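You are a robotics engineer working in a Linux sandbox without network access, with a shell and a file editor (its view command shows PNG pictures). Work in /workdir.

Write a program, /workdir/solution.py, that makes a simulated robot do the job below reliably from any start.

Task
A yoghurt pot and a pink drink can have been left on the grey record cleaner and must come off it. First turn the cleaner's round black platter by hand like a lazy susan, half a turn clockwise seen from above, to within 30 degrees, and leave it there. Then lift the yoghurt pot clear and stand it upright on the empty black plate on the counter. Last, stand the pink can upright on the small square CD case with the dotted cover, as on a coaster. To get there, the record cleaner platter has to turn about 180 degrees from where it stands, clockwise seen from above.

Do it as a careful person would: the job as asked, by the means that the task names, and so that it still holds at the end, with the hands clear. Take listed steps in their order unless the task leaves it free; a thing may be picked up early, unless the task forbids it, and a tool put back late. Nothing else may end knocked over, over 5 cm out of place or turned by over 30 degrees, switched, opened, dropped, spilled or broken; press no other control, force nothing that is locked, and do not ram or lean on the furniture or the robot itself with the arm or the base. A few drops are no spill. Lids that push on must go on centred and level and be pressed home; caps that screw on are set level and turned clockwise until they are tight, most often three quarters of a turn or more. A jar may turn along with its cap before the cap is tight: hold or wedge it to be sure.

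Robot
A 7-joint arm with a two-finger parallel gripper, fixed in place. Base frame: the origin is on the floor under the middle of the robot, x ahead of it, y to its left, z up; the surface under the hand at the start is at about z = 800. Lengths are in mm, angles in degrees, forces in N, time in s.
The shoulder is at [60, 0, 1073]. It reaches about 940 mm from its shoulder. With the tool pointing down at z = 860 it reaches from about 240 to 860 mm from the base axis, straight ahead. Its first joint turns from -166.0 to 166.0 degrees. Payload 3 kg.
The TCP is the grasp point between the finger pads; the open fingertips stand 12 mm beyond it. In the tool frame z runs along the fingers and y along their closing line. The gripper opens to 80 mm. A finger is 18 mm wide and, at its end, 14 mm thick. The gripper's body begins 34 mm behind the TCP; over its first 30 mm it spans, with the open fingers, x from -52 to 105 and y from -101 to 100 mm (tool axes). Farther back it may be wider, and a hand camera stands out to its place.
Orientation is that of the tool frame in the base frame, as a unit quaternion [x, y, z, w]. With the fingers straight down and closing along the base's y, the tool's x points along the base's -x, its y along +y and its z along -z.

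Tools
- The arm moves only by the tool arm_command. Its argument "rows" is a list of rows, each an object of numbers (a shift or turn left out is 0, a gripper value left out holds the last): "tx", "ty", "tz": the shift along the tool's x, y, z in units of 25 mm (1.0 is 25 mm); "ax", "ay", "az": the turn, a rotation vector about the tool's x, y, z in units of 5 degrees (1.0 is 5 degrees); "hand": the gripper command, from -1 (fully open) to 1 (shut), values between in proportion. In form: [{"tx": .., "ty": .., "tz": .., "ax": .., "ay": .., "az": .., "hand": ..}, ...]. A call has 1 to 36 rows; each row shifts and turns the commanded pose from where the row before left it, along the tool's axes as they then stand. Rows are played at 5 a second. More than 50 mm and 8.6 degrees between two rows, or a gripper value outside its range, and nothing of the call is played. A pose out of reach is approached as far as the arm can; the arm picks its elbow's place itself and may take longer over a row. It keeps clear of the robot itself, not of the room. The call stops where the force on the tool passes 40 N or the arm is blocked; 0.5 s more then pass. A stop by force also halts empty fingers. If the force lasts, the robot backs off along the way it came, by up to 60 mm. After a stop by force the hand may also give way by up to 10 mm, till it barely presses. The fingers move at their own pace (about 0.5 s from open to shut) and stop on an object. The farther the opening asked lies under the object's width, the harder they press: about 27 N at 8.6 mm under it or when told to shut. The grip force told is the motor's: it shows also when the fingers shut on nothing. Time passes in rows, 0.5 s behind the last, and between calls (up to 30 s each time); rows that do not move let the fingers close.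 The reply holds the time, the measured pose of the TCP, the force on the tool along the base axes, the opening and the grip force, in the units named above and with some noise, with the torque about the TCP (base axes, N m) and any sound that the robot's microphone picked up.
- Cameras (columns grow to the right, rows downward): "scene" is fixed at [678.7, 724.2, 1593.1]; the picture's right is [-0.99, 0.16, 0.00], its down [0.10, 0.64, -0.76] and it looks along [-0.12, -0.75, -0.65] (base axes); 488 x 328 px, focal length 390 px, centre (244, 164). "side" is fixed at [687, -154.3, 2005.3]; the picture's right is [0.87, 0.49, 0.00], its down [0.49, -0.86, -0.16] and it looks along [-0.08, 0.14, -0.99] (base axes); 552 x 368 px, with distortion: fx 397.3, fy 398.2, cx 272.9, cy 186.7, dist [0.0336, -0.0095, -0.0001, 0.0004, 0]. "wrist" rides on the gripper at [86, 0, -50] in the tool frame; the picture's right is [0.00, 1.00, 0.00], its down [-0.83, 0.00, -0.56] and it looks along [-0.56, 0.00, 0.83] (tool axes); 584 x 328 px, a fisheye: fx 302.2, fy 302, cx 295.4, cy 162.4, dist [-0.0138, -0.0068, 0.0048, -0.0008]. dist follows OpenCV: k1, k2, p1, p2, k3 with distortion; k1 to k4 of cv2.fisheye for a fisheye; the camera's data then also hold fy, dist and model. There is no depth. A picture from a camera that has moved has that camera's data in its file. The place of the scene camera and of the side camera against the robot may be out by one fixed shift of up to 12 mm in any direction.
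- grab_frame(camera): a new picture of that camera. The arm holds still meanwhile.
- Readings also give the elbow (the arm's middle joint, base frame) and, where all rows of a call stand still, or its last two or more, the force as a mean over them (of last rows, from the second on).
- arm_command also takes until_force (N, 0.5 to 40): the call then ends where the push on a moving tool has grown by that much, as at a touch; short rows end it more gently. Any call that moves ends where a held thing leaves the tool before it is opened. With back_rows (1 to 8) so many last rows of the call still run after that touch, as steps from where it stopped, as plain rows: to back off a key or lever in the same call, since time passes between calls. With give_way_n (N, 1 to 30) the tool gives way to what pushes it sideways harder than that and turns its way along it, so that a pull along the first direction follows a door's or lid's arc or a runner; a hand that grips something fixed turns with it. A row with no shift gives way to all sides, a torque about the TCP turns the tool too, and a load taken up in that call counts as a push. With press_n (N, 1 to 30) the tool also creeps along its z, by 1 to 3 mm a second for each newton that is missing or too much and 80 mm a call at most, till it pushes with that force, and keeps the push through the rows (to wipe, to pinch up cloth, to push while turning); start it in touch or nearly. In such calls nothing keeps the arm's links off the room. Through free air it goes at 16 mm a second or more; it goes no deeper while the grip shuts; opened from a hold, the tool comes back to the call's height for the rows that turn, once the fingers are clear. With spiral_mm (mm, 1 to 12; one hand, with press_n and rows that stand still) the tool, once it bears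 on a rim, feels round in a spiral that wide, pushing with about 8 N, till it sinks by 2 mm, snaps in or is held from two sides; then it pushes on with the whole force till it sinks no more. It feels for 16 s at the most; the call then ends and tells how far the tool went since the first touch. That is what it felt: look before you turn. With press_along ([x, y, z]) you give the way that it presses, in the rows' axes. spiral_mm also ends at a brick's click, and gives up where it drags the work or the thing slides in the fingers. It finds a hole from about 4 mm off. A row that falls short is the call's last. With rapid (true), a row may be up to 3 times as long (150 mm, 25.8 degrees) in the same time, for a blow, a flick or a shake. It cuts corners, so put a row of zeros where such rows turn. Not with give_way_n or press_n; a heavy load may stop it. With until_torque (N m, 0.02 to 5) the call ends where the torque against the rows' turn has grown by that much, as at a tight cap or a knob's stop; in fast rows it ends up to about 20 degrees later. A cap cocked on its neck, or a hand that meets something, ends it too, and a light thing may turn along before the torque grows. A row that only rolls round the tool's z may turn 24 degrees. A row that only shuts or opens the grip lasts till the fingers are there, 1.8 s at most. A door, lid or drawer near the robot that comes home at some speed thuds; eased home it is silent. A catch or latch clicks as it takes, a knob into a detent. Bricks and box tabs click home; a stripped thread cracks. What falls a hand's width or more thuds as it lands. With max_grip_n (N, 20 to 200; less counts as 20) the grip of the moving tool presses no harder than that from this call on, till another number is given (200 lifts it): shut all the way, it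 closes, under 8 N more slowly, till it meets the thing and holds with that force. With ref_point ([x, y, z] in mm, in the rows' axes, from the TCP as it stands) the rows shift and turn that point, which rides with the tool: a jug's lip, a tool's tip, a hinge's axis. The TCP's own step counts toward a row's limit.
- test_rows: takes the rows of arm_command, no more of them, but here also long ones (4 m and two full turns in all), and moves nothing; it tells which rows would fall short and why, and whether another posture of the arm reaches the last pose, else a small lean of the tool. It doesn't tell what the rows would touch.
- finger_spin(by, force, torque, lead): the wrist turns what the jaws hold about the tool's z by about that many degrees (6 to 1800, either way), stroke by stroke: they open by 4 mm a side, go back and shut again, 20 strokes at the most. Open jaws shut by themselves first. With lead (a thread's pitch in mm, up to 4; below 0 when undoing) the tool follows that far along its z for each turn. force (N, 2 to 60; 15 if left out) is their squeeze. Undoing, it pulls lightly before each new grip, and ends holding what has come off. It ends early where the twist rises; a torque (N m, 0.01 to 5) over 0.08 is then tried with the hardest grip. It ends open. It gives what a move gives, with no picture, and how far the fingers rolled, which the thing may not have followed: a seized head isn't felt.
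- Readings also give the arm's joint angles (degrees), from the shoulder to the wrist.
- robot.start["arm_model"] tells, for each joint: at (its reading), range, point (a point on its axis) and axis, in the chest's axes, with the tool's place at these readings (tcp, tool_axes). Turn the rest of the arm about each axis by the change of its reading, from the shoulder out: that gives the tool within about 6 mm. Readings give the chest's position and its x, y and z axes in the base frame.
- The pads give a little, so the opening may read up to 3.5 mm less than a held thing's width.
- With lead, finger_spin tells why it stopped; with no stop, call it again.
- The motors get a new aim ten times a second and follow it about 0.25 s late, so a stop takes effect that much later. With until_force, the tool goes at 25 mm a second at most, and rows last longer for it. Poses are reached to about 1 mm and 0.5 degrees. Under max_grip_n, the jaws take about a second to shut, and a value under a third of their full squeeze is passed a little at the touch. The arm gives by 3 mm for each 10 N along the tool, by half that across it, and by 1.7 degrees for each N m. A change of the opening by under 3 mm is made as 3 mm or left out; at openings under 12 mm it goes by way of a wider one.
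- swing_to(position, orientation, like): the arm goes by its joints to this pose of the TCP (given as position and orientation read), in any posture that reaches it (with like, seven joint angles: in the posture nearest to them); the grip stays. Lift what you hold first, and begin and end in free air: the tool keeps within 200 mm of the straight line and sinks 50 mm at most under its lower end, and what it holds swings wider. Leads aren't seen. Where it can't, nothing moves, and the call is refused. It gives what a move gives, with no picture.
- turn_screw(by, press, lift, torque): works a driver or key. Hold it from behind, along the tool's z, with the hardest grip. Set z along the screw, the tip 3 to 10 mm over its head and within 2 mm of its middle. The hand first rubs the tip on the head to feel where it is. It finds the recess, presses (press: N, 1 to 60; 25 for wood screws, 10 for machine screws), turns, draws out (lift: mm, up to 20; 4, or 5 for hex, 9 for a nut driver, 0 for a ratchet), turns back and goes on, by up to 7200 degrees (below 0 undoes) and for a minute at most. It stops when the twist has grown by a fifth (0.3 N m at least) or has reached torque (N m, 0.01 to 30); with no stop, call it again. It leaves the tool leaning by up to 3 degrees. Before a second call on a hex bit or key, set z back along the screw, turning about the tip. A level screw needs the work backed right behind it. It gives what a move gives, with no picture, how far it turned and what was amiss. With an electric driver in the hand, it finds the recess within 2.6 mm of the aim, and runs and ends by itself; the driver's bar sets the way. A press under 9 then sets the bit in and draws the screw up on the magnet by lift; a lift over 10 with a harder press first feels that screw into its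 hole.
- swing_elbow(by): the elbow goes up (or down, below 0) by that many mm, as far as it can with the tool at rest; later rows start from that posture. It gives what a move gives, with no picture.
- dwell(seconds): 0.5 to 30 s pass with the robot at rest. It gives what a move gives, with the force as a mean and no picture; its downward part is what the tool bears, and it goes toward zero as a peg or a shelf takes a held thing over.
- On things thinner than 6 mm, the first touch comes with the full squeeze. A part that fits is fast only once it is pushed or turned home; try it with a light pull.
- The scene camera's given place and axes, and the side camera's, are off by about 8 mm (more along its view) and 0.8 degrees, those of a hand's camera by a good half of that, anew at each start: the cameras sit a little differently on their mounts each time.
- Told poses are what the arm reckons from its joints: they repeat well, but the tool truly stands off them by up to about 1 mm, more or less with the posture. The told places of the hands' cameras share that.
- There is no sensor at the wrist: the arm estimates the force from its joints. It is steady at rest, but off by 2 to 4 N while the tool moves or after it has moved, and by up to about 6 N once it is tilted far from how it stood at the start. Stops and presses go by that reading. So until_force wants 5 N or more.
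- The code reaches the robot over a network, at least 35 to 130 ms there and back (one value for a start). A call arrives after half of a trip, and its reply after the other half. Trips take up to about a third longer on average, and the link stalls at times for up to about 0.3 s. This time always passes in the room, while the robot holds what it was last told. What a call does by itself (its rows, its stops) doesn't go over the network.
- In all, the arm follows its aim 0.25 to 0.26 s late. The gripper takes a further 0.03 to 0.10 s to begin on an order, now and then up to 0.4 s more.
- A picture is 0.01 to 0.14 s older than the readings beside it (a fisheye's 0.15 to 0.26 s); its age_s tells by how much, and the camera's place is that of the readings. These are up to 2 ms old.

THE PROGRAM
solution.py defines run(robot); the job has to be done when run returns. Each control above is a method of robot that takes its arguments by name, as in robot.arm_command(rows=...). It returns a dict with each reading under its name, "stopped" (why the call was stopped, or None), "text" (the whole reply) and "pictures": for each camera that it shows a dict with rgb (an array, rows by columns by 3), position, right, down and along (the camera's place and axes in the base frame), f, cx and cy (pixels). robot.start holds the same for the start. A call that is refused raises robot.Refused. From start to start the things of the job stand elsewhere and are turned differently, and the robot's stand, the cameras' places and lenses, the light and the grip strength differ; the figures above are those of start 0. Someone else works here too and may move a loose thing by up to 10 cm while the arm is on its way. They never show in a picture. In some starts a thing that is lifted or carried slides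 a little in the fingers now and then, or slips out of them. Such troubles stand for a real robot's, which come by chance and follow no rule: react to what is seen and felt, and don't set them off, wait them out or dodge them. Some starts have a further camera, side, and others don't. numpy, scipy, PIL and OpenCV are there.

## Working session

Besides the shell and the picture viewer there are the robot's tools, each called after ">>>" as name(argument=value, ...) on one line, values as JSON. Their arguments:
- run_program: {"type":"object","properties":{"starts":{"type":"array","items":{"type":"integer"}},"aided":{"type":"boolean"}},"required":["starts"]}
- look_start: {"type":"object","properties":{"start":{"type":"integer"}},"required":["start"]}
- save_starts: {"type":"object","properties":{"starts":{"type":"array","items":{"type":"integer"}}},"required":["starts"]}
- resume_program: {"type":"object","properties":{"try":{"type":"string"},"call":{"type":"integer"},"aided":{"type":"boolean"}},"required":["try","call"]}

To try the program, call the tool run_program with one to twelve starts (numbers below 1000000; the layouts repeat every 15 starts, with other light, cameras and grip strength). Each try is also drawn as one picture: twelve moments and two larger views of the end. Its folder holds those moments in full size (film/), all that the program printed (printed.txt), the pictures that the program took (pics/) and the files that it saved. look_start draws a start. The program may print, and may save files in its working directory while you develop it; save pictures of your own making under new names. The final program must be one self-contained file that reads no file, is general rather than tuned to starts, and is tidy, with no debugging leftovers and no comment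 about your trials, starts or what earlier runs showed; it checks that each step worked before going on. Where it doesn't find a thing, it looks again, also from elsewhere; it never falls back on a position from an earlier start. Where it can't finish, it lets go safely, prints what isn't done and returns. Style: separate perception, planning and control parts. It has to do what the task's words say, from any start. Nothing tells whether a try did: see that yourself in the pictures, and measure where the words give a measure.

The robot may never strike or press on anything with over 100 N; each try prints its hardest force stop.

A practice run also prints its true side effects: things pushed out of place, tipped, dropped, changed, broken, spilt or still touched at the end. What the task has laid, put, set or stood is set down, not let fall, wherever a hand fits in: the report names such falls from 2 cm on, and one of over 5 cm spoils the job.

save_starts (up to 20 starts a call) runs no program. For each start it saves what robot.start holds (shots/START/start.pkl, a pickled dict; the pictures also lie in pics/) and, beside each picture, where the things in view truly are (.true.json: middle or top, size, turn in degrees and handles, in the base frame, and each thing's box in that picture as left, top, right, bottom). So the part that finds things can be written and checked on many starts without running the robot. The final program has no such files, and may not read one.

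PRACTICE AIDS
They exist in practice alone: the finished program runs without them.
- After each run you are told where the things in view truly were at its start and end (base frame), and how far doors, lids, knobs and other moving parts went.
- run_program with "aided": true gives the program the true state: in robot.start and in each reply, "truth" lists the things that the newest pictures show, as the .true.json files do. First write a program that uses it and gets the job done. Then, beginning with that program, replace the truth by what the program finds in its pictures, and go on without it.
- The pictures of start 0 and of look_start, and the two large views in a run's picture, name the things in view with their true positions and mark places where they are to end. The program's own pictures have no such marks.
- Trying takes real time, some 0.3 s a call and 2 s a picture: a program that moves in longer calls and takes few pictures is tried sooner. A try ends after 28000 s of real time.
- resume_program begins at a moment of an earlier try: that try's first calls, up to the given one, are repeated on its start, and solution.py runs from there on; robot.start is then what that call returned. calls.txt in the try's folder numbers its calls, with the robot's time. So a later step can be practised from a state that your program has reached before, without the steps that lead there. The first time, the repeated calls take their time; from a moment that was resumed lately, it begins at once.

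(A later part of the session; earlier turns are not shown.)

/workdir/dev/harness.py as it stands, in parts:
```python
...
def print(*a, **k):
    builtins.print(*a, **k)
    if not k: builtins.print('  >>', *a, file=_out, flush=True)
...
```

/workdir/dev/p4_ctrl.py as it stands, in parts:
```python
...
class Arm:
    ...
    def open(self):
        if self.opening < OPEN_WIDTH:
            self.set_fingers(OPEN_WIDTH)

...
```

>>> run_program(starts=[300,302,305,308,312,314], aided=true)

```text
start 300: the program ran to its end; ended at 165 s after 68 calls; force stops 0; side effects: none; picture: runs/019_start300/film.png
truly, at the start (base frame, mm): record cleaner platter middle [768.0, 290.0, 924.0], turned to 0.0 degrees (shut 0.0, open 360.0); yoghurt pot middle [795.0, 314.0, 966.0], turned 90.0 degrees; side plate middle [418.0, 166.0, 810.0], turned -175.0 degrees; drink can middle [682.0, 283.0, 989.0], turned 21.0 degrees; compact disc case middle [614.0, -391.0, 805.0], turned -122.0 degrees; record cleaner power button middle [600.0, 50.0, 913.0], slid to -0.0 (shut 0.0, open 2.0); record cleaner turn button middle [600.0, 90.0, 913.0], slid to -0.0 (shut 0.0, open 2.0); record cleaner fluid button middle [600.0, 130.0, 913.0], slid to -0.0 (shut 0.0, open 2.0); record cleaner velvet lips middle [731.0, 65.0, 935.0], slid to -0.0 (shut 0.0, open 4.0); record cleaner vacuum button middle [600.0, 170.0, 913.0], slid to -0.0 (shut 0.0, open 2.0); disc polisher crank middle [542.0, -165.0, 850.0], turned to 0.0 degrees (shut 0.0, open 360.0); record cleaner suction arm middle [795.0, 65.0, 948.0], turned to 0.0 degrees (shut 0.0, open 50.0)
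truly, at the end (base frame, mm): record cleaner platter middle [768.0, 290.0, 924.0], turned to 177.5 degrees (shut 0.0, open 360.0); yoghurt pot middle [418.0, 165.0, 840.0], turned -86.0 degrees; side plate middle [418.0, 166.0, 810.0], turned -175.0 degrees; drink can middle [616.0, -391.0, 868.0], turned 148.0 degrees; compact disc case middle [614.0, -391.0, 805.0], turned -122.0 degrees; record cleaner vacuum button middle [600.0, 170.0, 913.0], slid to -0.0 (shut 0.0, open 2.0); record cleaner fluid button middle [600.0, 130.0, 913.0], slid to -0.0 (shut 0.0, open 2.0); record cleaner turn button middle [600.0, 90.0, 913.0], slid to -0.0 (shut 0.0, open 2.0); record cleaner power button middle [600.0, 50.0, 913.0], slid to -0.0 (shut 0.0, open 2.0); record cleaner velvet lips middle [731.0, 65.0, 935.0], slid to -0.0 (shut 0.0, open 4.0); velvet record brush middle [400.0, 400.0, 816.0], turned 80.0 degrees; record cleaner suction arm middle [795.0, 65.0, 948.0], turned to 0.0 degrees (shut 0.0, open 50.0)
truly, parts that move: record cleaner platter turns from 0 (shut) to 360 (open) degrees: 0 at the start, -0.2 to 178.7 on the way, 177.5 at the end; record cleaner power button slides from 0 (shut) to 2 (open) mm: -0 at the start, -0 to -0 on the way, -0 at the end; record cleaner turn button slides from 0 (shut) to 2 (open) mm: -0 at the start, -0 to -0 on the way, -0 at the end; record cleaner fluid button slides from 0 (shut) to 2 (open) mm: -0 at the start, -0 to -0 on the way, -0 at the end; record cleaner velvet lips slides from 0 (shut) to 4 (open) mm: -0 at the start, -0 to -0 on the way, -0 at the end; record cleaner vacuum button slides from 0 (shut) to 2 (open) mm: -0 at the start, -0 to -0 on the way, -0 at the end; disc polisher crank turns from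 0 (shut) to 360 (open) degrees: 0 at the start, 0 to 0 on the way, 0 at the end; record cleaner suction arm turns from 0 (shut) to 50 (open) degrees: 0 at the start, 0 to 0 on the way, 0 at the end
Setback: the pink can is not where it was.
Setback: the CD case has been moved.
Done; the platter has turned by 178 degrees.

start 302: the program ran to its end; ended at 194 s after 82 calls; force stops 0; side effects: none; picture: runs/019_start302/film.png
truly, at the start (base frame, mm): record cleaner platter middle [374.0, 713.0, 924.0], turned to 0.0 degrees (shut 0.0, open 360.0); yoghurt pot middle [412.0, 728.0, 966.0], turned -28.0 degrees; side plate middle [251.0, 340.0, 810.0], turned 43.0 degrees; drink can middle [325.0, 635.0, 989.0], turned 102.0 degrees; compact disc case middle [853.0, 256.0, 805.0], turned 73.0 degrees; record cleaner vacuum button middle [340.0, 509.0, 913.0], slid to -0.0 (shut 0.0, open 2.0); record cleaner fluid button middle [368.0, 481.0, 913.0], slid to -0.0 (shut 0.0, open 2.0); record cleaner turn button middle [396.0, 452.0, 913.0], slid to -0.0 (shut 0.0, open 2.0); record cleaner power button middle [424.0, 424.0, 913.0], slid to -0.0 (shut 0.0, open 2.0); record cleaner velvet lips middle [506.0, 527.0, 935.0], slid to -0.0 (shut 0.0, open 4.0); record cleaner suction arm middle [551.0, 572.0, 948.0], turned to 0.0 degrees (shut 0.0, open 50.0)
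truly, at the end (base frame, mm): record cleaner platter middle [374.0, 713.0, 924.0], turned to 180.3 degrees (shut 0.0, open 360.0); yoghurt pot middle [251.0, 339.0, 840.0], turned 144.0 degrees; side plate middle [251.0, 340.0, 810.0], turned 43.0 degrees; drink can middle [850.0, 255.0, 868.0], turned -125.0 degrees; compact disc case middle [853.0, 256.0, 805.0], turned 73.0 degrees; record cleaner fluid button middle [368.0, 481.0, 913.0], slid to -0.0 (shut 0.0, open 2.0); record cleaner turn button middle [396.0, 452.0, 913.0], slid to -0.0 (shut 0.0, open 2.0); record cleaner vacuum button middle [340.0, 509.0, 913.0], slid to -0.0 (shut 0.0, open 2.0); record cleaner power button middle [424.0, 424.0, 913.0], slid to -0.0 (shut 0.0, open 2.0); record cleaner velvet lips middle [506.0, 527.0, 935.0], slid to -0.0 (shut 0.0, open 4.0); disc polisher crank middle [536.0, 231.0, 850.0], turned to 0.0 degrees (shut 0.0, open 360.0); record cleaner suction arm middle [551.0, 572.0, 948.0], turned to 0.0 degrees (shut 0.0, open 50.0); velvet record brush middle [35.0, 530.0, 816.0], turned 125.0 degrees
truly, parts that move: record cleaner platter turns from 0 (shut) to 360 (open) degrees: 0 at the start, 0 to 180.3 on the way, 180.3 at the end; record cleaner vacuum button slides from 0 (shut) to 2 (open) mm: -0 at the start, -0 to -0 on the way, -0 at the end; record cleaner fluid button slides from 0 (shut) to 2 (open) mm: -0 at the start, -0 to -0 on the way, -0 at the end; record cleaner turn button slides from 0 (shut) to 2 (open) mm: -0 at the start, -0 to -0 on the way, -0 at the end; record cleaner power button slides from 0 (shut) to 2 (open) mm: -0 at the start, -0 to -0 on the way, -0 at the end; record cleaner velvet lips slides from 0 (shut) to 4 (open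) mm: -0 at the start, -0 to -0 on the way, -0 at the end; record cleaner suction arm turns from 0 (shut) to 50 (open) degrees: 0 at the start, 0 to 0 on the way, 0 at the end; disc polisher crank turns from 0 (shut) to 360 (open) degrees: 0 at the start, 0 to 0 on the way, 0 at the end
Setback: the yoghurt pot is not where it was.
Setback: the pink can is not where it was.
Setback: the CD case has been moved.
Done; the platter has turned by 180 degrees.

start 305: the program ran to its end; ended at 195 s after 80 calls; force stops 0; side effects: none; picture: runs/019_start305/film.png
truly, at the start (base frame, mm): record cleaner platter middle [768.0, 240.0, 924.0], turned to -0.0 degrees (shut 0.0, open 360.0); yoghurt pot middle [819.0, 233.0, 966.0], turned 71.0 degrees; side plate middle [395.0, 31.0, 810.0], turned -100.0 degrees; drink can middle [721.0, 298.0, 989.0], turned -1.0 degrees; compact disc case middle [760.0, -428.0, 805.0], turned 167.0 degrees; disc polisher crank middle [542.0, -215.0, 850.0], turned to 0.0 degrees (shut 0.0, open 360.0); record cleaner power button middle [600.0, 0.0, 913.0], slid to -0.0 (shut 0.0, open 2.0); record cleaner turn button middle [600.0, 40.0, 913.0], slid to -0.0 (shut 0.0, open 2.0); disc polisher middle [620.0, -210.0, 820.0], turned -90.0 degrees; disc polisher lid middle [669.0, -210.0, 842.0], turned to -0.0 degrees (shut 0.0, open 105.0)
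truly, at the end (base frame, mm): record cleaner platter middle [768.0, 240.0, 924.0], turned to 180.9 degrees (shut 0.0, open 360.0); yoghurt pot middle [394.0, 30.0, 840.0], turned -126.0 degrees; side plate middle [395.0, 31.0, 810.0], turned -100.0 degrees; drink can middle [761.0, -429.0, 868.0], turned 135.0 degrees; compact disc case middle [760.0, -428.0, 805.0], turned 167.0 degrees; record cleaner turn button middle [600.0, 40.0, 913.0], slid to -0.0 (shut 0.0, open 2.0); record cleaner power button middle [600.0, 0.0, 913.0], slid to -0.0 (shut 0.0, open 2.0); record cleaner fluid button middle [600.0, 80.0, 913.0], slid to -0.0 (shut 0.0, open 2.0); record cleaner vacuum button middle [600.0, 120.0, 913.0], slid to -0.0 (shut 0.0, open 2.0); disc polisher crank middle [542.0, -215.0, 850.0], turned to 0.0 degrees (shut 0.0, open 360.0); record cleaner suction arm middle [795.0, 15.0, 948.0], turned to 0.0 degrees (shut 0.0, open 50.0); disc polisher middle [620.0, -210.0, 820.0], turned -90.0 degrees; record cleaner middle [750.0, 190.0, 867.0], turned -90.0 degrees
truly, parts that move: record cleaner platter turns from 0 (shut) to 360 (open) degrees: -0 at the start, -0.2 to 180.9 on the way, 180.9 at the end; disc polisher crank turns from 0 (shut) to 360 (open) degrees: 0 at the start, 0 to 0 on the way, 0 at the end; record cleaner power button slides from 0 (shut) to 2 (open) mm: -0 at the start, -0 to -0 on the way, -0 at the end; record cleaner turn button slides from 0 (shut) to 2 (open) mm: -0 at the start, -0 to -0 on the way, -0 at the end; disc polisher lid turns from 0 (shut) to 105 (open) degrees: -0 at the start, -0 to -0 on the way, -0 at the end; record cleaner vacuum button slides from 0 (shut) to 2 (open) mm: -0 at the start, -0 to -0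 on the way, -0 at the end; record cleaner fluid button slides from 0 (shut) to 2 (open) mm: -0 at the start, -0 to -0 on the way, -0 at the end; record cleaner suction arm turns from 0 (shut) to 50 (open) degrees: 0 at the start, 0 to 0 on the way, 0 at the end
Setback: the black plate has been moved.
Setback: the pink can is not where it was.
Setback: the CD case was not in sight.
Done; the platter has turned by 181 degrees.

start 308: the program ran to its end; ended at 199 s after 80 calls; force stops 0; side effects: none; picture: runs/019_start308/film.png
truly, at the start (base frame, mm): record cleaner platter middle [338.0, 748.0, 924.0], turned to 0.0 degrees (shut 0.0, open 360.0); yoghurt pot middle [383.0, 785.0, 966.0], turned -50.0 degrees; side plate middle [175.0, 402.0, 810.0], turned 125.0 degrees; drink can middle [261.0, 770.0, 989.0], turned -42.0 degrees; compact disc case middle [769.0, 266.0, 805.0], turned -94.0 degrees; record cleaner fluid button middle [332.0, 516.0, 913.0], slid to -0.0 (shut 0.0, open 2.0); record cleaner turn button middle [361.0, 488.0, 913.0], slid to -0.0 (shut 0.0, open 2.0); record cleaner vacuum button middle [304.0, 544.0, 913.0], slid to -0.0 (shut 0.0, open 2.0); record cleaner power button middle [389.0, 460.0, 913.0], slid to -0.0 (shut 0.0, open 2.0); record cleaner velvet lips middle [471.0, 563.0, 935.0], slid to -0.0 (shut 0.0, open 4.0)
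truly, at the end (base frame, mm): record cleaner platter middle [338.0, 748.0, 924.0], turned to 180.3 degrees (shut 0.0, open 360.0); yoghurt pot middle [175.0, 401.0, 840.0], turned 132.0 degrees; side plate middle [175.0, 402.0, 810.0], turned 125.0 degrees; drink can middle [772.0, 267.0, 868.0], turned 101.0 degrees; compact disc case middle [769.0, 266.0, 805.0], turned -94.0 degrees; record cleaner fluid button middle [332.0, 516.0, 913.0], slid to -0.0 (shut 0.0, open 2.0); record cleaner vacuum button middle [304.0, 544.0, 913.0], slid to -0.0 (shut 0.0, open 2.0); record cleaner turn button middle [361.0, 488.0, 913.0], slid to -0.0 (shut 0.0, open 2.0); record cleaner power button middle [389.0, 460.0, 913.0], slid to -0.0 (shut 0.0, open 2.0); record cleaner velvet lips middle [471.0, 563.0, 935.0], slid to -0.0 (shut 0.0, open 4.0); velvet record brush middle [0.0, 566.0, 816.0], turned 125.0 degrees
truly, parts that move: record cleaner platter turns from 0 (shut) to 360 (open) degrees: 0 at the start, -0.2 to 180.3 on the way, 180.3 at the end; record cleaner fluid button slides from 0 (shut) to 2 (open) mm: -0 at the start, -0 to -0 on the way, -0 at the end; record cleaner turn button slides from 0 (shut) to 2 (open) mm: -0 at the start, -0 to -0 on the way, -0 at the end; record cleaner vacuum button slides from 0 (shut) to 2 (open) mm: -0 at the start, -0 to -0 on the way, -0 at the end; record cleaner power button slides from 0 (shut) to 2 (open) mm: -0 at the start, -0 to -0 on the way, -0 at the end; record cleaner velvet lips slides from 0 (shut) to 4 (open) mm: -0 at the start, -0 to -0 on the way, -0 at the end; record cleaner suction arm turns from 0 (shut) to 50 (open) degrees: 0 at the start, 0 to 0 on the way, 0 at the end; disc polisher lid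 turns from 0 (shut) to 105 (open) degrees: -0 at the start, -0 to -0 on the way, -0 at the end
Setback: the black plate has been moved.
Setback: the CD case has been moved.
Done; the platter has turned by 181 degrees.

start 312: the program ran to its end; ended at 230 s after 100 calls; force stops 0; side effects: none; picture: runs/019_start312/film.png
truly, at the start (base frame, mm): record cleaner platter middle [338.0, 748.0, 924.0], turned to 0.0 degrees (shut 0.0, open 360.0); yoghurt pot middle [418.0, 807.0, 966.0], turned 119.0 degrees; side plate middle [228.0, 346.0, 810.0], turned 139.0 degrees; drink can middle [271.0, 736.0, 989.0], turned -52.0 degrees; compact disc case middle [738.0, 228.0, 805.0], turned -13.0 degrees; record cleaner turn button middle [361.0, 488.0, 913.0], slid to -0.0 (shut 0.0, open 2.0); record cleaner fluid button middle [332.0, 516.0, 913.0], slid to -0.0 (shut 0.0, open 2.0); record cleaner power button middle [389.0, 460.0, 913.0], slid to -0.0 (shut 0.0, open 2.0); record cleaner vacuum button middle [304.0, 544.0, 913.0], slid to -0.0 (shut 0.0, open 2.0)
truly, at the end (base frame, mm): record cleaner platter middle [338.0, 748.0, 924.0], turned to 183.1 degrees (shut 0.0, open 360.0); yoghurt pot middle [228.0, 344.0, 840.0], turned -71.0 degrees; side plate middle [228.0, 346.0, 810.0], turned 139.0 degrees; drink can middle [737.0, 230.0, 868.0], turned 82.0 degrees; compact disc case middle [738.0, 228.0, 805.0], turned -13.0 degrees; record cleaner turn button middle [361.0, 488.0, 913.0], slid to -0.0 (shut 0.0, open 2.0); record cleaner power button middle [389.0, 460.0, 913.0], slid to -0.0 (shut 0.0, open 2.0); record cleaner fluid button middle [332.0, 516.0, 913.0], slid to -0.0 (shut 0.0, open 2.0);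 record cleaner vacuum button middle [304.0, 544.0, 913.0], slid to -0.0 (shut 0.0, open 2.0); record cleaner velvet lips middle [471.0, 563.0, 935.0], slid to -0.0 (shut 0.0, open 4.0); disc polisher crank middle [500.0, 266.0, 850.0], turned to 0.0 degrees (shut 0.0, open 360.0); record cleaner suction arm middle [516.0, 608.0, 948.0], turned to 0.0 degrees (shut 0.0, open 50.0)
truly, parts that move: record cleaner platter turns from 0 (shut) to 360 (open) degrees: 0 at the start, -0.3 to 183.2 on the way, 183.1 at the end; record cleaner turn button slides from 0 (shut) to 2 (open) mm: -0 at the start, -0 to -0 on the way, -0 at the end; record cleaner fluid button slides from 0 (shut) to 2 (open) mm: -0 at the start, -0 to -0 on the way, -0 at the end; record cleaner power button slides from 0 (shut) to 2 (open) mm: -0 at the start, -0 to -0 on the way, -0 at the end; record cleaner vacuum button slides from 0 (shut) to 2 (open) mm: -0 at the start, -0 to -0 on the way, -0 at the end; record cleaner velvet lips slides from 0 (shut) to 4 (open) mm: -0 at the start, -0 to -0 on the way, -0 at the end; record cleaner suction arm turns from 0 (shut) to 50 (open) degrees: 0 at the start, 0 to 0 on the way, 0 at the end; disc polisher lid turns from 0 (shut) to 105 (open) degrees: -0 at the start, -0 to -0 on the way, -0 at the end
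Setback: the yoghurt pot is not where it was.
Setback: the black plate has been moved.
Setback: the arm was stopped (stopped in row 6: the held thing left the tool; the commanded pose is now the measured one).
Done; the platter has turned by 180 degrees.

start 314: the program ran to its end; ended at 255 s after 112 calls; force stops 0; side effects: none; picture: runs/019_start314/film.png
truly, at the start (base frame, mm): record cleaner platter middle [338.0, 748.0, 924.0], turned to -0.0 degrees (shut 0.0, open 360.0); yoghurt pot middle [403.0, 768.0, 966.0], turned -68.0 degrees; side plate middle [187.0, 363.0, 810.0], turned -142.0 degrees; drink can middle [326.0, 689.0, 989.0], turned -42.0 degrees; compact disc case middle [805.0, 225.0, 805.0], turned -141.0 degrees; record cleaner power button middle [389.0, 460.0, 913.0], slid to -0.0 (shut 0.0, open 2.0); record cleaner turn button middle [361.0, 488.0, 913.0], slid to -0.0 (shut 0.0, open 2.0); record cleaner fluid button middle [332.0, 516.0, 913.0], slid to -0.0 (shut 0.0, open 2.0); record cleaner vacuum button middle [304.0, 544.0, 913.0], slid to -0.0 (shut 0.0, open 2.0); disc polisher crank middle [500.0, 266.0, 850.0], turned to 0.0 degrees (shut 0.0, open 360.0); record cleaner velvet lips middle [471.0, 563.0, 935.0], slid to -0.0 (shut 0.0, open 4.0)
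truly, at the end (base frame, mm): record cleaner platter middle [338.0, 748.0, 924.0], turned to -4.9 degrees (shut 0.0, open 360.0); yoghurt pot middle [187.0, 361.0, 840.0], turned 111.0 degrees; side plate middle [187.0, 363.0, 810.0], turned -142.0 degrees; drink can middle [807.0, 225.0, 868.0], turned -100.0 degrees; compact disc case middle [805.0, 225.0, 805.0], turned -141.0 degrees; record cleaner fluid button middle [332.0, 516.0, 913.0], slid to -0.0 (shut 0.0, open 2.0); record cleaner turn button middle [361.0, 488.0, 913.0], slid to -0.0 (shut 0.0, open 2.0); record cleaner vacuum button middle [304.0, 544.0, 913.0], slid to -0.0 (shut 0.0, open 2.0); record cleaner power button middle [389.0, 460.0, 913.0], slid to -0.0 (shut 0.0, open 2.0); record cleaner velvet lips middle [471.0, 563.0, 935.0], slid to -0.0 (shut 0.0, open 4.0); velvet record brush middle [0.0, 566.0, 816.0], turned 125.0 degrees; disc polisher crank middle [500.0, 266.0, 850.0], turned to 0.0 degrees (shut 0.0, open 360.0)
truly, parts that move: record cleaner platter turns from 0 (shut) to 360 (open) degrees: -0 at the start, -5.4 to 178.6 on the way, -4.9 at the end; record cleaner power button slides from 0 (shut) to 2 (open) mm: -0 at the start, -0 to -0 on the way, -0 at the end; record cleaner turn button slides from 0 (shut) to 2 (open) mm: -0 at the start, -0 to -0 on the way, -0 at the end; record cleaner fluid button slides from 0 (shut) to 2 (open) mm: -0 at the start, -0 to -0 on the way, -0 at the end; record cleaner vacuum button slides from 0 (shut) to 2 (open) mm: -0 at the start, -0 to -0 on the way, -0 at the end; disc polisher crank turns from 0 (shut) to 360 (open) degrees: 0 at the start, 0 to 0 on the way, 0 at the end; record cleaner velvet lips slides from 0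 (shut) to 4 (open) mm: -0 at the start, -0 to -0 on the way, -0 at the end; record cleaner suction arm turns from 0 (shut) to 50 (open) degrees: 0 at the start, 0 to 0 on the way, 0 at the end
Setback: the pink can is not where it was.
Setback: the arm was stopped (stopped in row 7: the held thing left the tool; the commanded pose is now the measured one).
Setback: the pink can is not where it was.
Setback: the arm was stopped (stopped in row 7: the held thing left the tool; the commanded pose is now the measured one).
Done; the platter has turned by 178 degrees.
```

```bash
cd /workdir && awk '/^[0-9]+ /{n=$1} n>=56' runs/019_start314/trace.txt | sed 's/ q \[.*\] */ /' | cut -c1-170 | head -90
```

```text
56 swi 0 {'by': 200.0} t 152.7 [149.6, 253.9, 1054.6] F [0.1, 0.9, 0.3] w 79.8 gf 0.1 
57 arm 31  t 159.5 [333.0, 711.5, 1138.3] F [0.3, 1.5, -0.7] w 79.8 gf 0.1 
58 look wrist
    sight_can -0.30 [354.0, 750.0, 932.0] err [4.6, -57.2]
    sight_can 2.03 [348.0, 807.0, 932.0] err [-0.8, -0.3]
  >> Setback: the pink can is not where it was.
59 arm 9  t 162.3 [333.5, 765.7, 1202.9] F [-0.5, 1.3, -0.2] w 79.8 gf 0.0 
60 look wrist
    sight_can 2.21 [348.0, 806.0, 932.0] err [-0.6, -0.6]
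    sight_case 1.14 [806.0, 223.0, 810.0] err [0.9, -2.2]
61 arm 8  t 165.4 [334.6, 767.9, 1137.4] F [-0.3, 2.0, 1.6] w 79.8 gf 0.1 
62 look wrist
    sight_can 1.96 [348.0, 806.0, 932.0] err [-0.9, -0.8]
63 arm 6  t 167.3 [334.5, 767.5, 1066.7] F [-0.8, 2.4, 0.5] w 79.8 gf 0.0 
64 look wrist
    sight_can 2.23 [348.0, 806.0, 932.0] err [-0.6, -0.8]
65 arm 2  t 168.5 [334.5, 767.5, 1067.0] F [-0.3, 2.3, 0.7] w 79.8 gf 0.1 
66 arm 12 {'until_force': 8.0} t 171.4 [347.8, 804.3, 1028.4] F [-0.6, 1.6, -0.1] w 79.8 gf 0.2 
67 arm 4 {'max_grip_n': 25.0} t 173.2 [347.9, 804.2, 1028.0] F [-0.3, 1.8, 0.2] w 65.8 gf 20.2 
68 look wrist
    depth 20.25 true 20.6
69 arm 7  t 176.1 [347.5, 804.6, 1052.8] F [-0.3, 2.5, 0.8] w 63.4 gf 0.0 stopped in row 7: the held thing left the tool 
  >> Setback: the arm was stopped (stopped in row 7: the held thing left the tool; the commanded pose is now the measured one).
70 arm 4 {'max_grip_n': 20.0} t 177.6 [347.4, 804.6, 1052.8] F [-0.4, 2.5, 0.9] w 80.0 gf 0.0 
71 arm 12  t 180.7 [334.2, 766.1, 1203.4] F [1.1, 2.4, -1.6] w 80.0 gf 0.2 
72 look wrist
      TRUE platter 177.6
    sight_can 2.17 [348.0, 806.0, 932.0] err [-0.7, -0.3]
    sight_case 1.18 [805.0, 225.0, 810.0] err [-0.3, -0.3]
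73 arm 8  t 184.0 [333.8, 767.1, 1137.1] F [0.1, 2.9, 1.6] w 80.0 gf 0.1 
74 look wrist
    sight_can 2.06 [348.0, 805.0, 932.0] err [-0.8, -1.0]
75 arm 6  t 185.9 [334.8, 765.6, 1066.9] F [0.9, 2.9, 1.1] w 80.0 gf 0.0 
76 look wrist
      TRUE platter 76.2
      TRUE drink can [349.0, 806.0, 989.0] -> [268.0, 726.0, 989.0] tilt 0
    sight_can -0.32 [326.0, 807.0, 932.0] err [57.5, 81.2]
    sight_can 0.12 [271.0, 746.0, 932.0] err [2.9, 19.6]
    sight_can 0.19 [257.0, 757.0, 910.0] err [-10.7, 31.1]
    sight_can 0.40 [254.0, 743.0, 805.0] err [-13.8, 16.6]
  >> Setback: the pink can is not where it was.
77 arm 12  t 189.9 [333.3, 764.2, 1202.5] F [-0.2, 2.2, -0.3] w 80.0 gf 0.0 
78 look wrist
      TRUE platter -5.2
      TRUE drink can [268.0, 726.0, 989.0] -> [350.0, 676.0, 989.0] tilt 0
    sight_can -0.24 [362.0, 818.0, 932.0] err [12.1, 142.1]
    sight_can 1.70 [349.0, 674.0, 932.0] err [-0.8, -1.8]
    sight_case 1.19 [806.0, 223.0, 810.0] err [0.7, -2.0]
79 arm 10  t 193.9 [333.7, 637.0, 1137.4] F [0.8, 2.3, 0.3] w 80.0 gf 0.0 
80 look wrist
    sight_can 2.07 [350.0, 675.0, 932.0] err [-0.4, -1.1]
81 arm 6  t 195.8 [333.8, 637.2, 1066.7] F [0.4, 2.4, 1.1] w 80.0 gf 0.2 
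82 look wrist
    sight_can 1.98 [349.0, 675.0, 932.0] err [-1.4, -0.8]
83 arm 5  t 197.6 [332.3, 637.9, 1067.1] F [0.8, 1.5, -0.3] w 80.0 gf 0.1 
84 arm 11 {'until_force': 8.0} t 200.4 [347.3, 673.7, 1027.7] F [-0.6, 0.9, -0.1] w 80.0 gf 0.1 
85 arm 4 {'max_grip_n': 25.0} t 202.2 [347.3, 673.1, 1028.5] F [1.2, 1.5, -0.8] w 65.8 gf 20.9 
86 look wrist
    depth 20.25 true 21.1
87 arm 7  t 204.8 [347.4, 673.5, 1053.4] F [0.5, 2.0, 0.2] w 63.4 gf 0.0 stopped in row 7: the held thing left the tool 
  >> Setback: the arm was stopped (stopped in row 7: the held thing left the tool; the commanded pose is now the measured one).
88 arm 4 {'max_grip_n': 20.0} t 206.8 [347.4, 673.5, 1053.3] F [0.4, 2.0, 0.2] w 80.0 gf 0.2 
89 arm 12  t 209.9 [330.7, 635.2, 1203.3] F [0.5, 2.1, -2.1] w 80.0 gf 0.0 
90 look wrist
      TRUE platter -5.4
    sight_can 2.23 [349.0, 675.0, 932.0] err [-0.1, -0.2]
    sight_case 1.20 [805.0, 225.0, 810.0] err [-0.1, -0.5]
91 arm 8  t 213.0 [332.7, 637.1, 1137.3] F [-0.2, 2.4, 1.5] w 80.0 gf 0.0 
92 look wrist
    sight_can 2.16 [349.0, 674.0, 932.0] err [-0.4, -0.6]
93 arm 6  t 215.0 [332.7, 637.1, 1066.8] F [-0.6, 2.5, 2.0] w 80.0 gf 0.0 
94 look wrist
    sight_can 1.94 [348.0, 675.0, 932.0] err [-0.9, -0.0]
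95 arm 2  t 216.1 [331.5, 637.1, 1067.1] F [0.1, 1.6, 0.3] w 80.0 gf 0.0 
96 arm 12 {'until_force': 8.0} t 219.1 [347.4, 672.9, 1027.9] F [-0.4, 1.0, 1.4] w 80.0 gf 0.2 
97 arm 4 {'max_grip_n': 25.0} t 220.9 [347.6, 672.8, 1028.0] F [-0.9, 0.7, 1.2] w 65.8 gf 20.8 
98 look wrist
    depth 20.25 true 21.6
99 arm 7  t 223.6 [346.7, 673.8, 1053.1] F [1.5, 2.1, -4.9] w 65.8 gf 20.4 
100 look wrist
      TRUE drink can [349.0, 675.0, 990.0] -> [348.0, 676.0, 1015.0] tilt 0
    depth 20.25 true 21.5
101 arm 30  t 231.2 [709.6, 196.3, 1035.1] F [-0.5, 2.4, -3.6] w 65.0 gf 17.8 
102 look wrist
      TRUE drink can [348.0, 676.0, 1015.0] -> [712.0, 197.0, 995.0] tilt 1
    sight_case 1.30 [806.0, 224.0, 810.0] err [1.2, -0.9]
103 arm 12  t 234.7 [804.5, 224.1, 930.8] F [0.4, 2.5, -2.7] w 65.0 gf 17.8 
104 arm 16 {'until_force': 6.0} t 238.4 [803.8, 224.0, 908.2] F [0.7, 1.9, -1.3] w 65.0 gf 17.8 stopped in row 16: TOUCH 
105 arm 5 {'until_force': 6.0} t 239.8 [803.6, 223.6, 908.1] F [0.9, 2.6, -1.9] w 65.0 gf 17.8 stopped in row 4: TOUCH 
106 arm 4 {'max_grip_n': 20.0} t 241.3 [803.7, 223.6, 908.2] F [1.2, 3.1, 0.7] w 80.0 gf 0.1 
```

View /workdir/runs/019_start314/film.png

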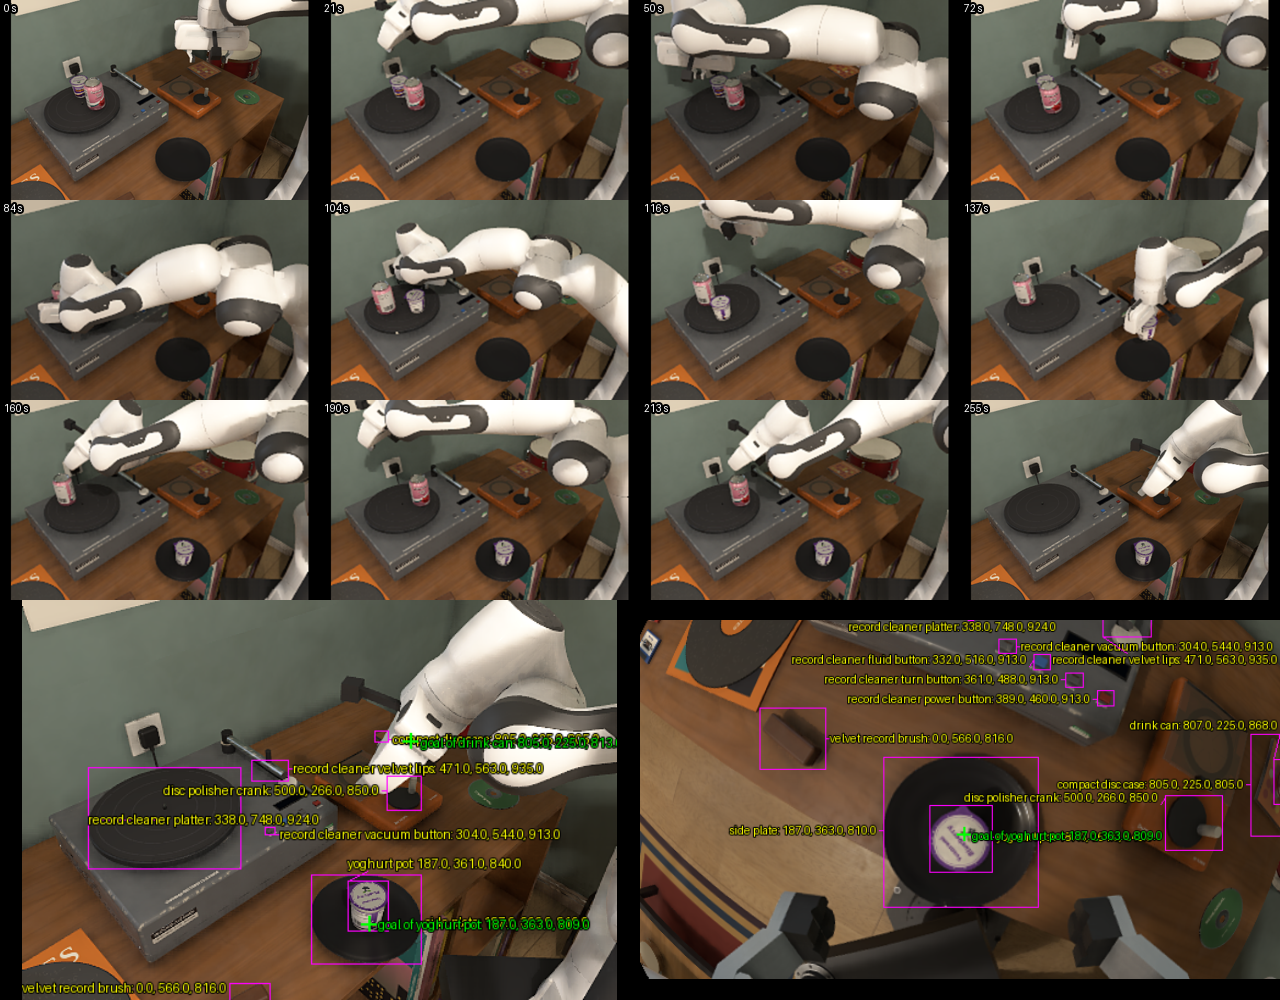

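```bash
cd /workdir && grep -E "^(6[1-3]|7[1-9]) arm" runs/019_start314/trace.txt | cut -c1-170; python3 - <<'EOF'
import pickle,numpy as np
from PIL import Image
L=pickle.load(open('runs/019_start314/log.pkl','rb'))
R=[r for r in L if r.get('call') in (64,72,74,76,78,80)]
for r in R: print(r['call'],[(t['name'],t['centre'],t.get('yaw'),t.get('now')) for t in r['truth'] if t['name'] in('drink can','record cleaner platter')])
ims=[r['pictures']['wrist']['rgb'] for r in R]
Image.fromarray(np.vstack([np.hstack(ims[i:i+2]) for i in (0,2,4)]).astype(np.uint8)).save('tmp_hold.png')
EOF
```

```text
61 arm 8  t 165.4 [334.6, 767.9, 1137.4] F [-0.3, 2.0, 1.6] w 79.8 gf 0.1 q [94, 32, -28, 85, 29, 23, -198]  
63 arm 6  t 167.3 [334.5, 767.5, 1066.7] F [-0.8, 2.4, 0.5] w 79.8 gf 0.0 q [84, 34, -15, 90, 23, 13, -195]  
71 arm 12  t 180.7 [334.2, 766.1, 1203.4] F [1.1, 2.4, -1.6] w 80.0 gf 0.2 q [81, 32, -15, 68, 10, 47, -185]  
73 arm 8  t 184.0 [333.8, 767.1, 1137.1] F [0.1, 2.9, 1.6] w 80.0 gf 0.1 q [80, 29, -12, 86, 12, 20, -188]  
75 arm 6  t 185.9 [334.8, 765.6, 1066.9] F [0.9, 2.9, 1.1] w 80.0 gf 0.0 q [80, 33, -10, 90, 16, 12, -191]  
77 arm 12  t 189.9 [333.3, 764.2, 1202.5] F [-0.2, 2.2, -0.3] w 80.0 gf 0.0 q [81, 31, -15, 68, 11, 47, -185]  
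79 arm 10  t 193.9 [333.7, 637.0, 1137.4] F [0.8, 2.3, 0.3] w 80.0 gf 0.0 q [82, 8, -15, 118, 8, 10, -186]  
64 [('record cleaner platter', [338.0, 748.0, 924.0], None, 178.4), ('drink can', [349.0, 807.0, 989.0], 139.0, None)]
72 [('record cleaner platter', [338.0, 748.0, 924.0], None, 177.6), ('drink can', [349.0, 806.0, 989.0], 138.0, None)]
74 [('record cleaner platter', [338.0, 748.0, 924.0], None, 177.6), ('drink can', [349.0, 806.0, 989.0], 138.0, None)]
76 [('record cleaner platter', [338.0, 748.0, 924.0], None, 76.2), ('drink can', [268.0, 726.0, 989.0], -139.0, None)]
78 [('record cleaner platter', [338.0, 748.0, 924.0], None, -5.2), ('drink can', [350.0, 676.0, 989.0], -57.0, None)]
80 [('record cleaner platter', [338.0, 748.0, 924.0], None, -5.2), ('drink can', [350.0, 676.0, 989.0], -57.0, None)]
```

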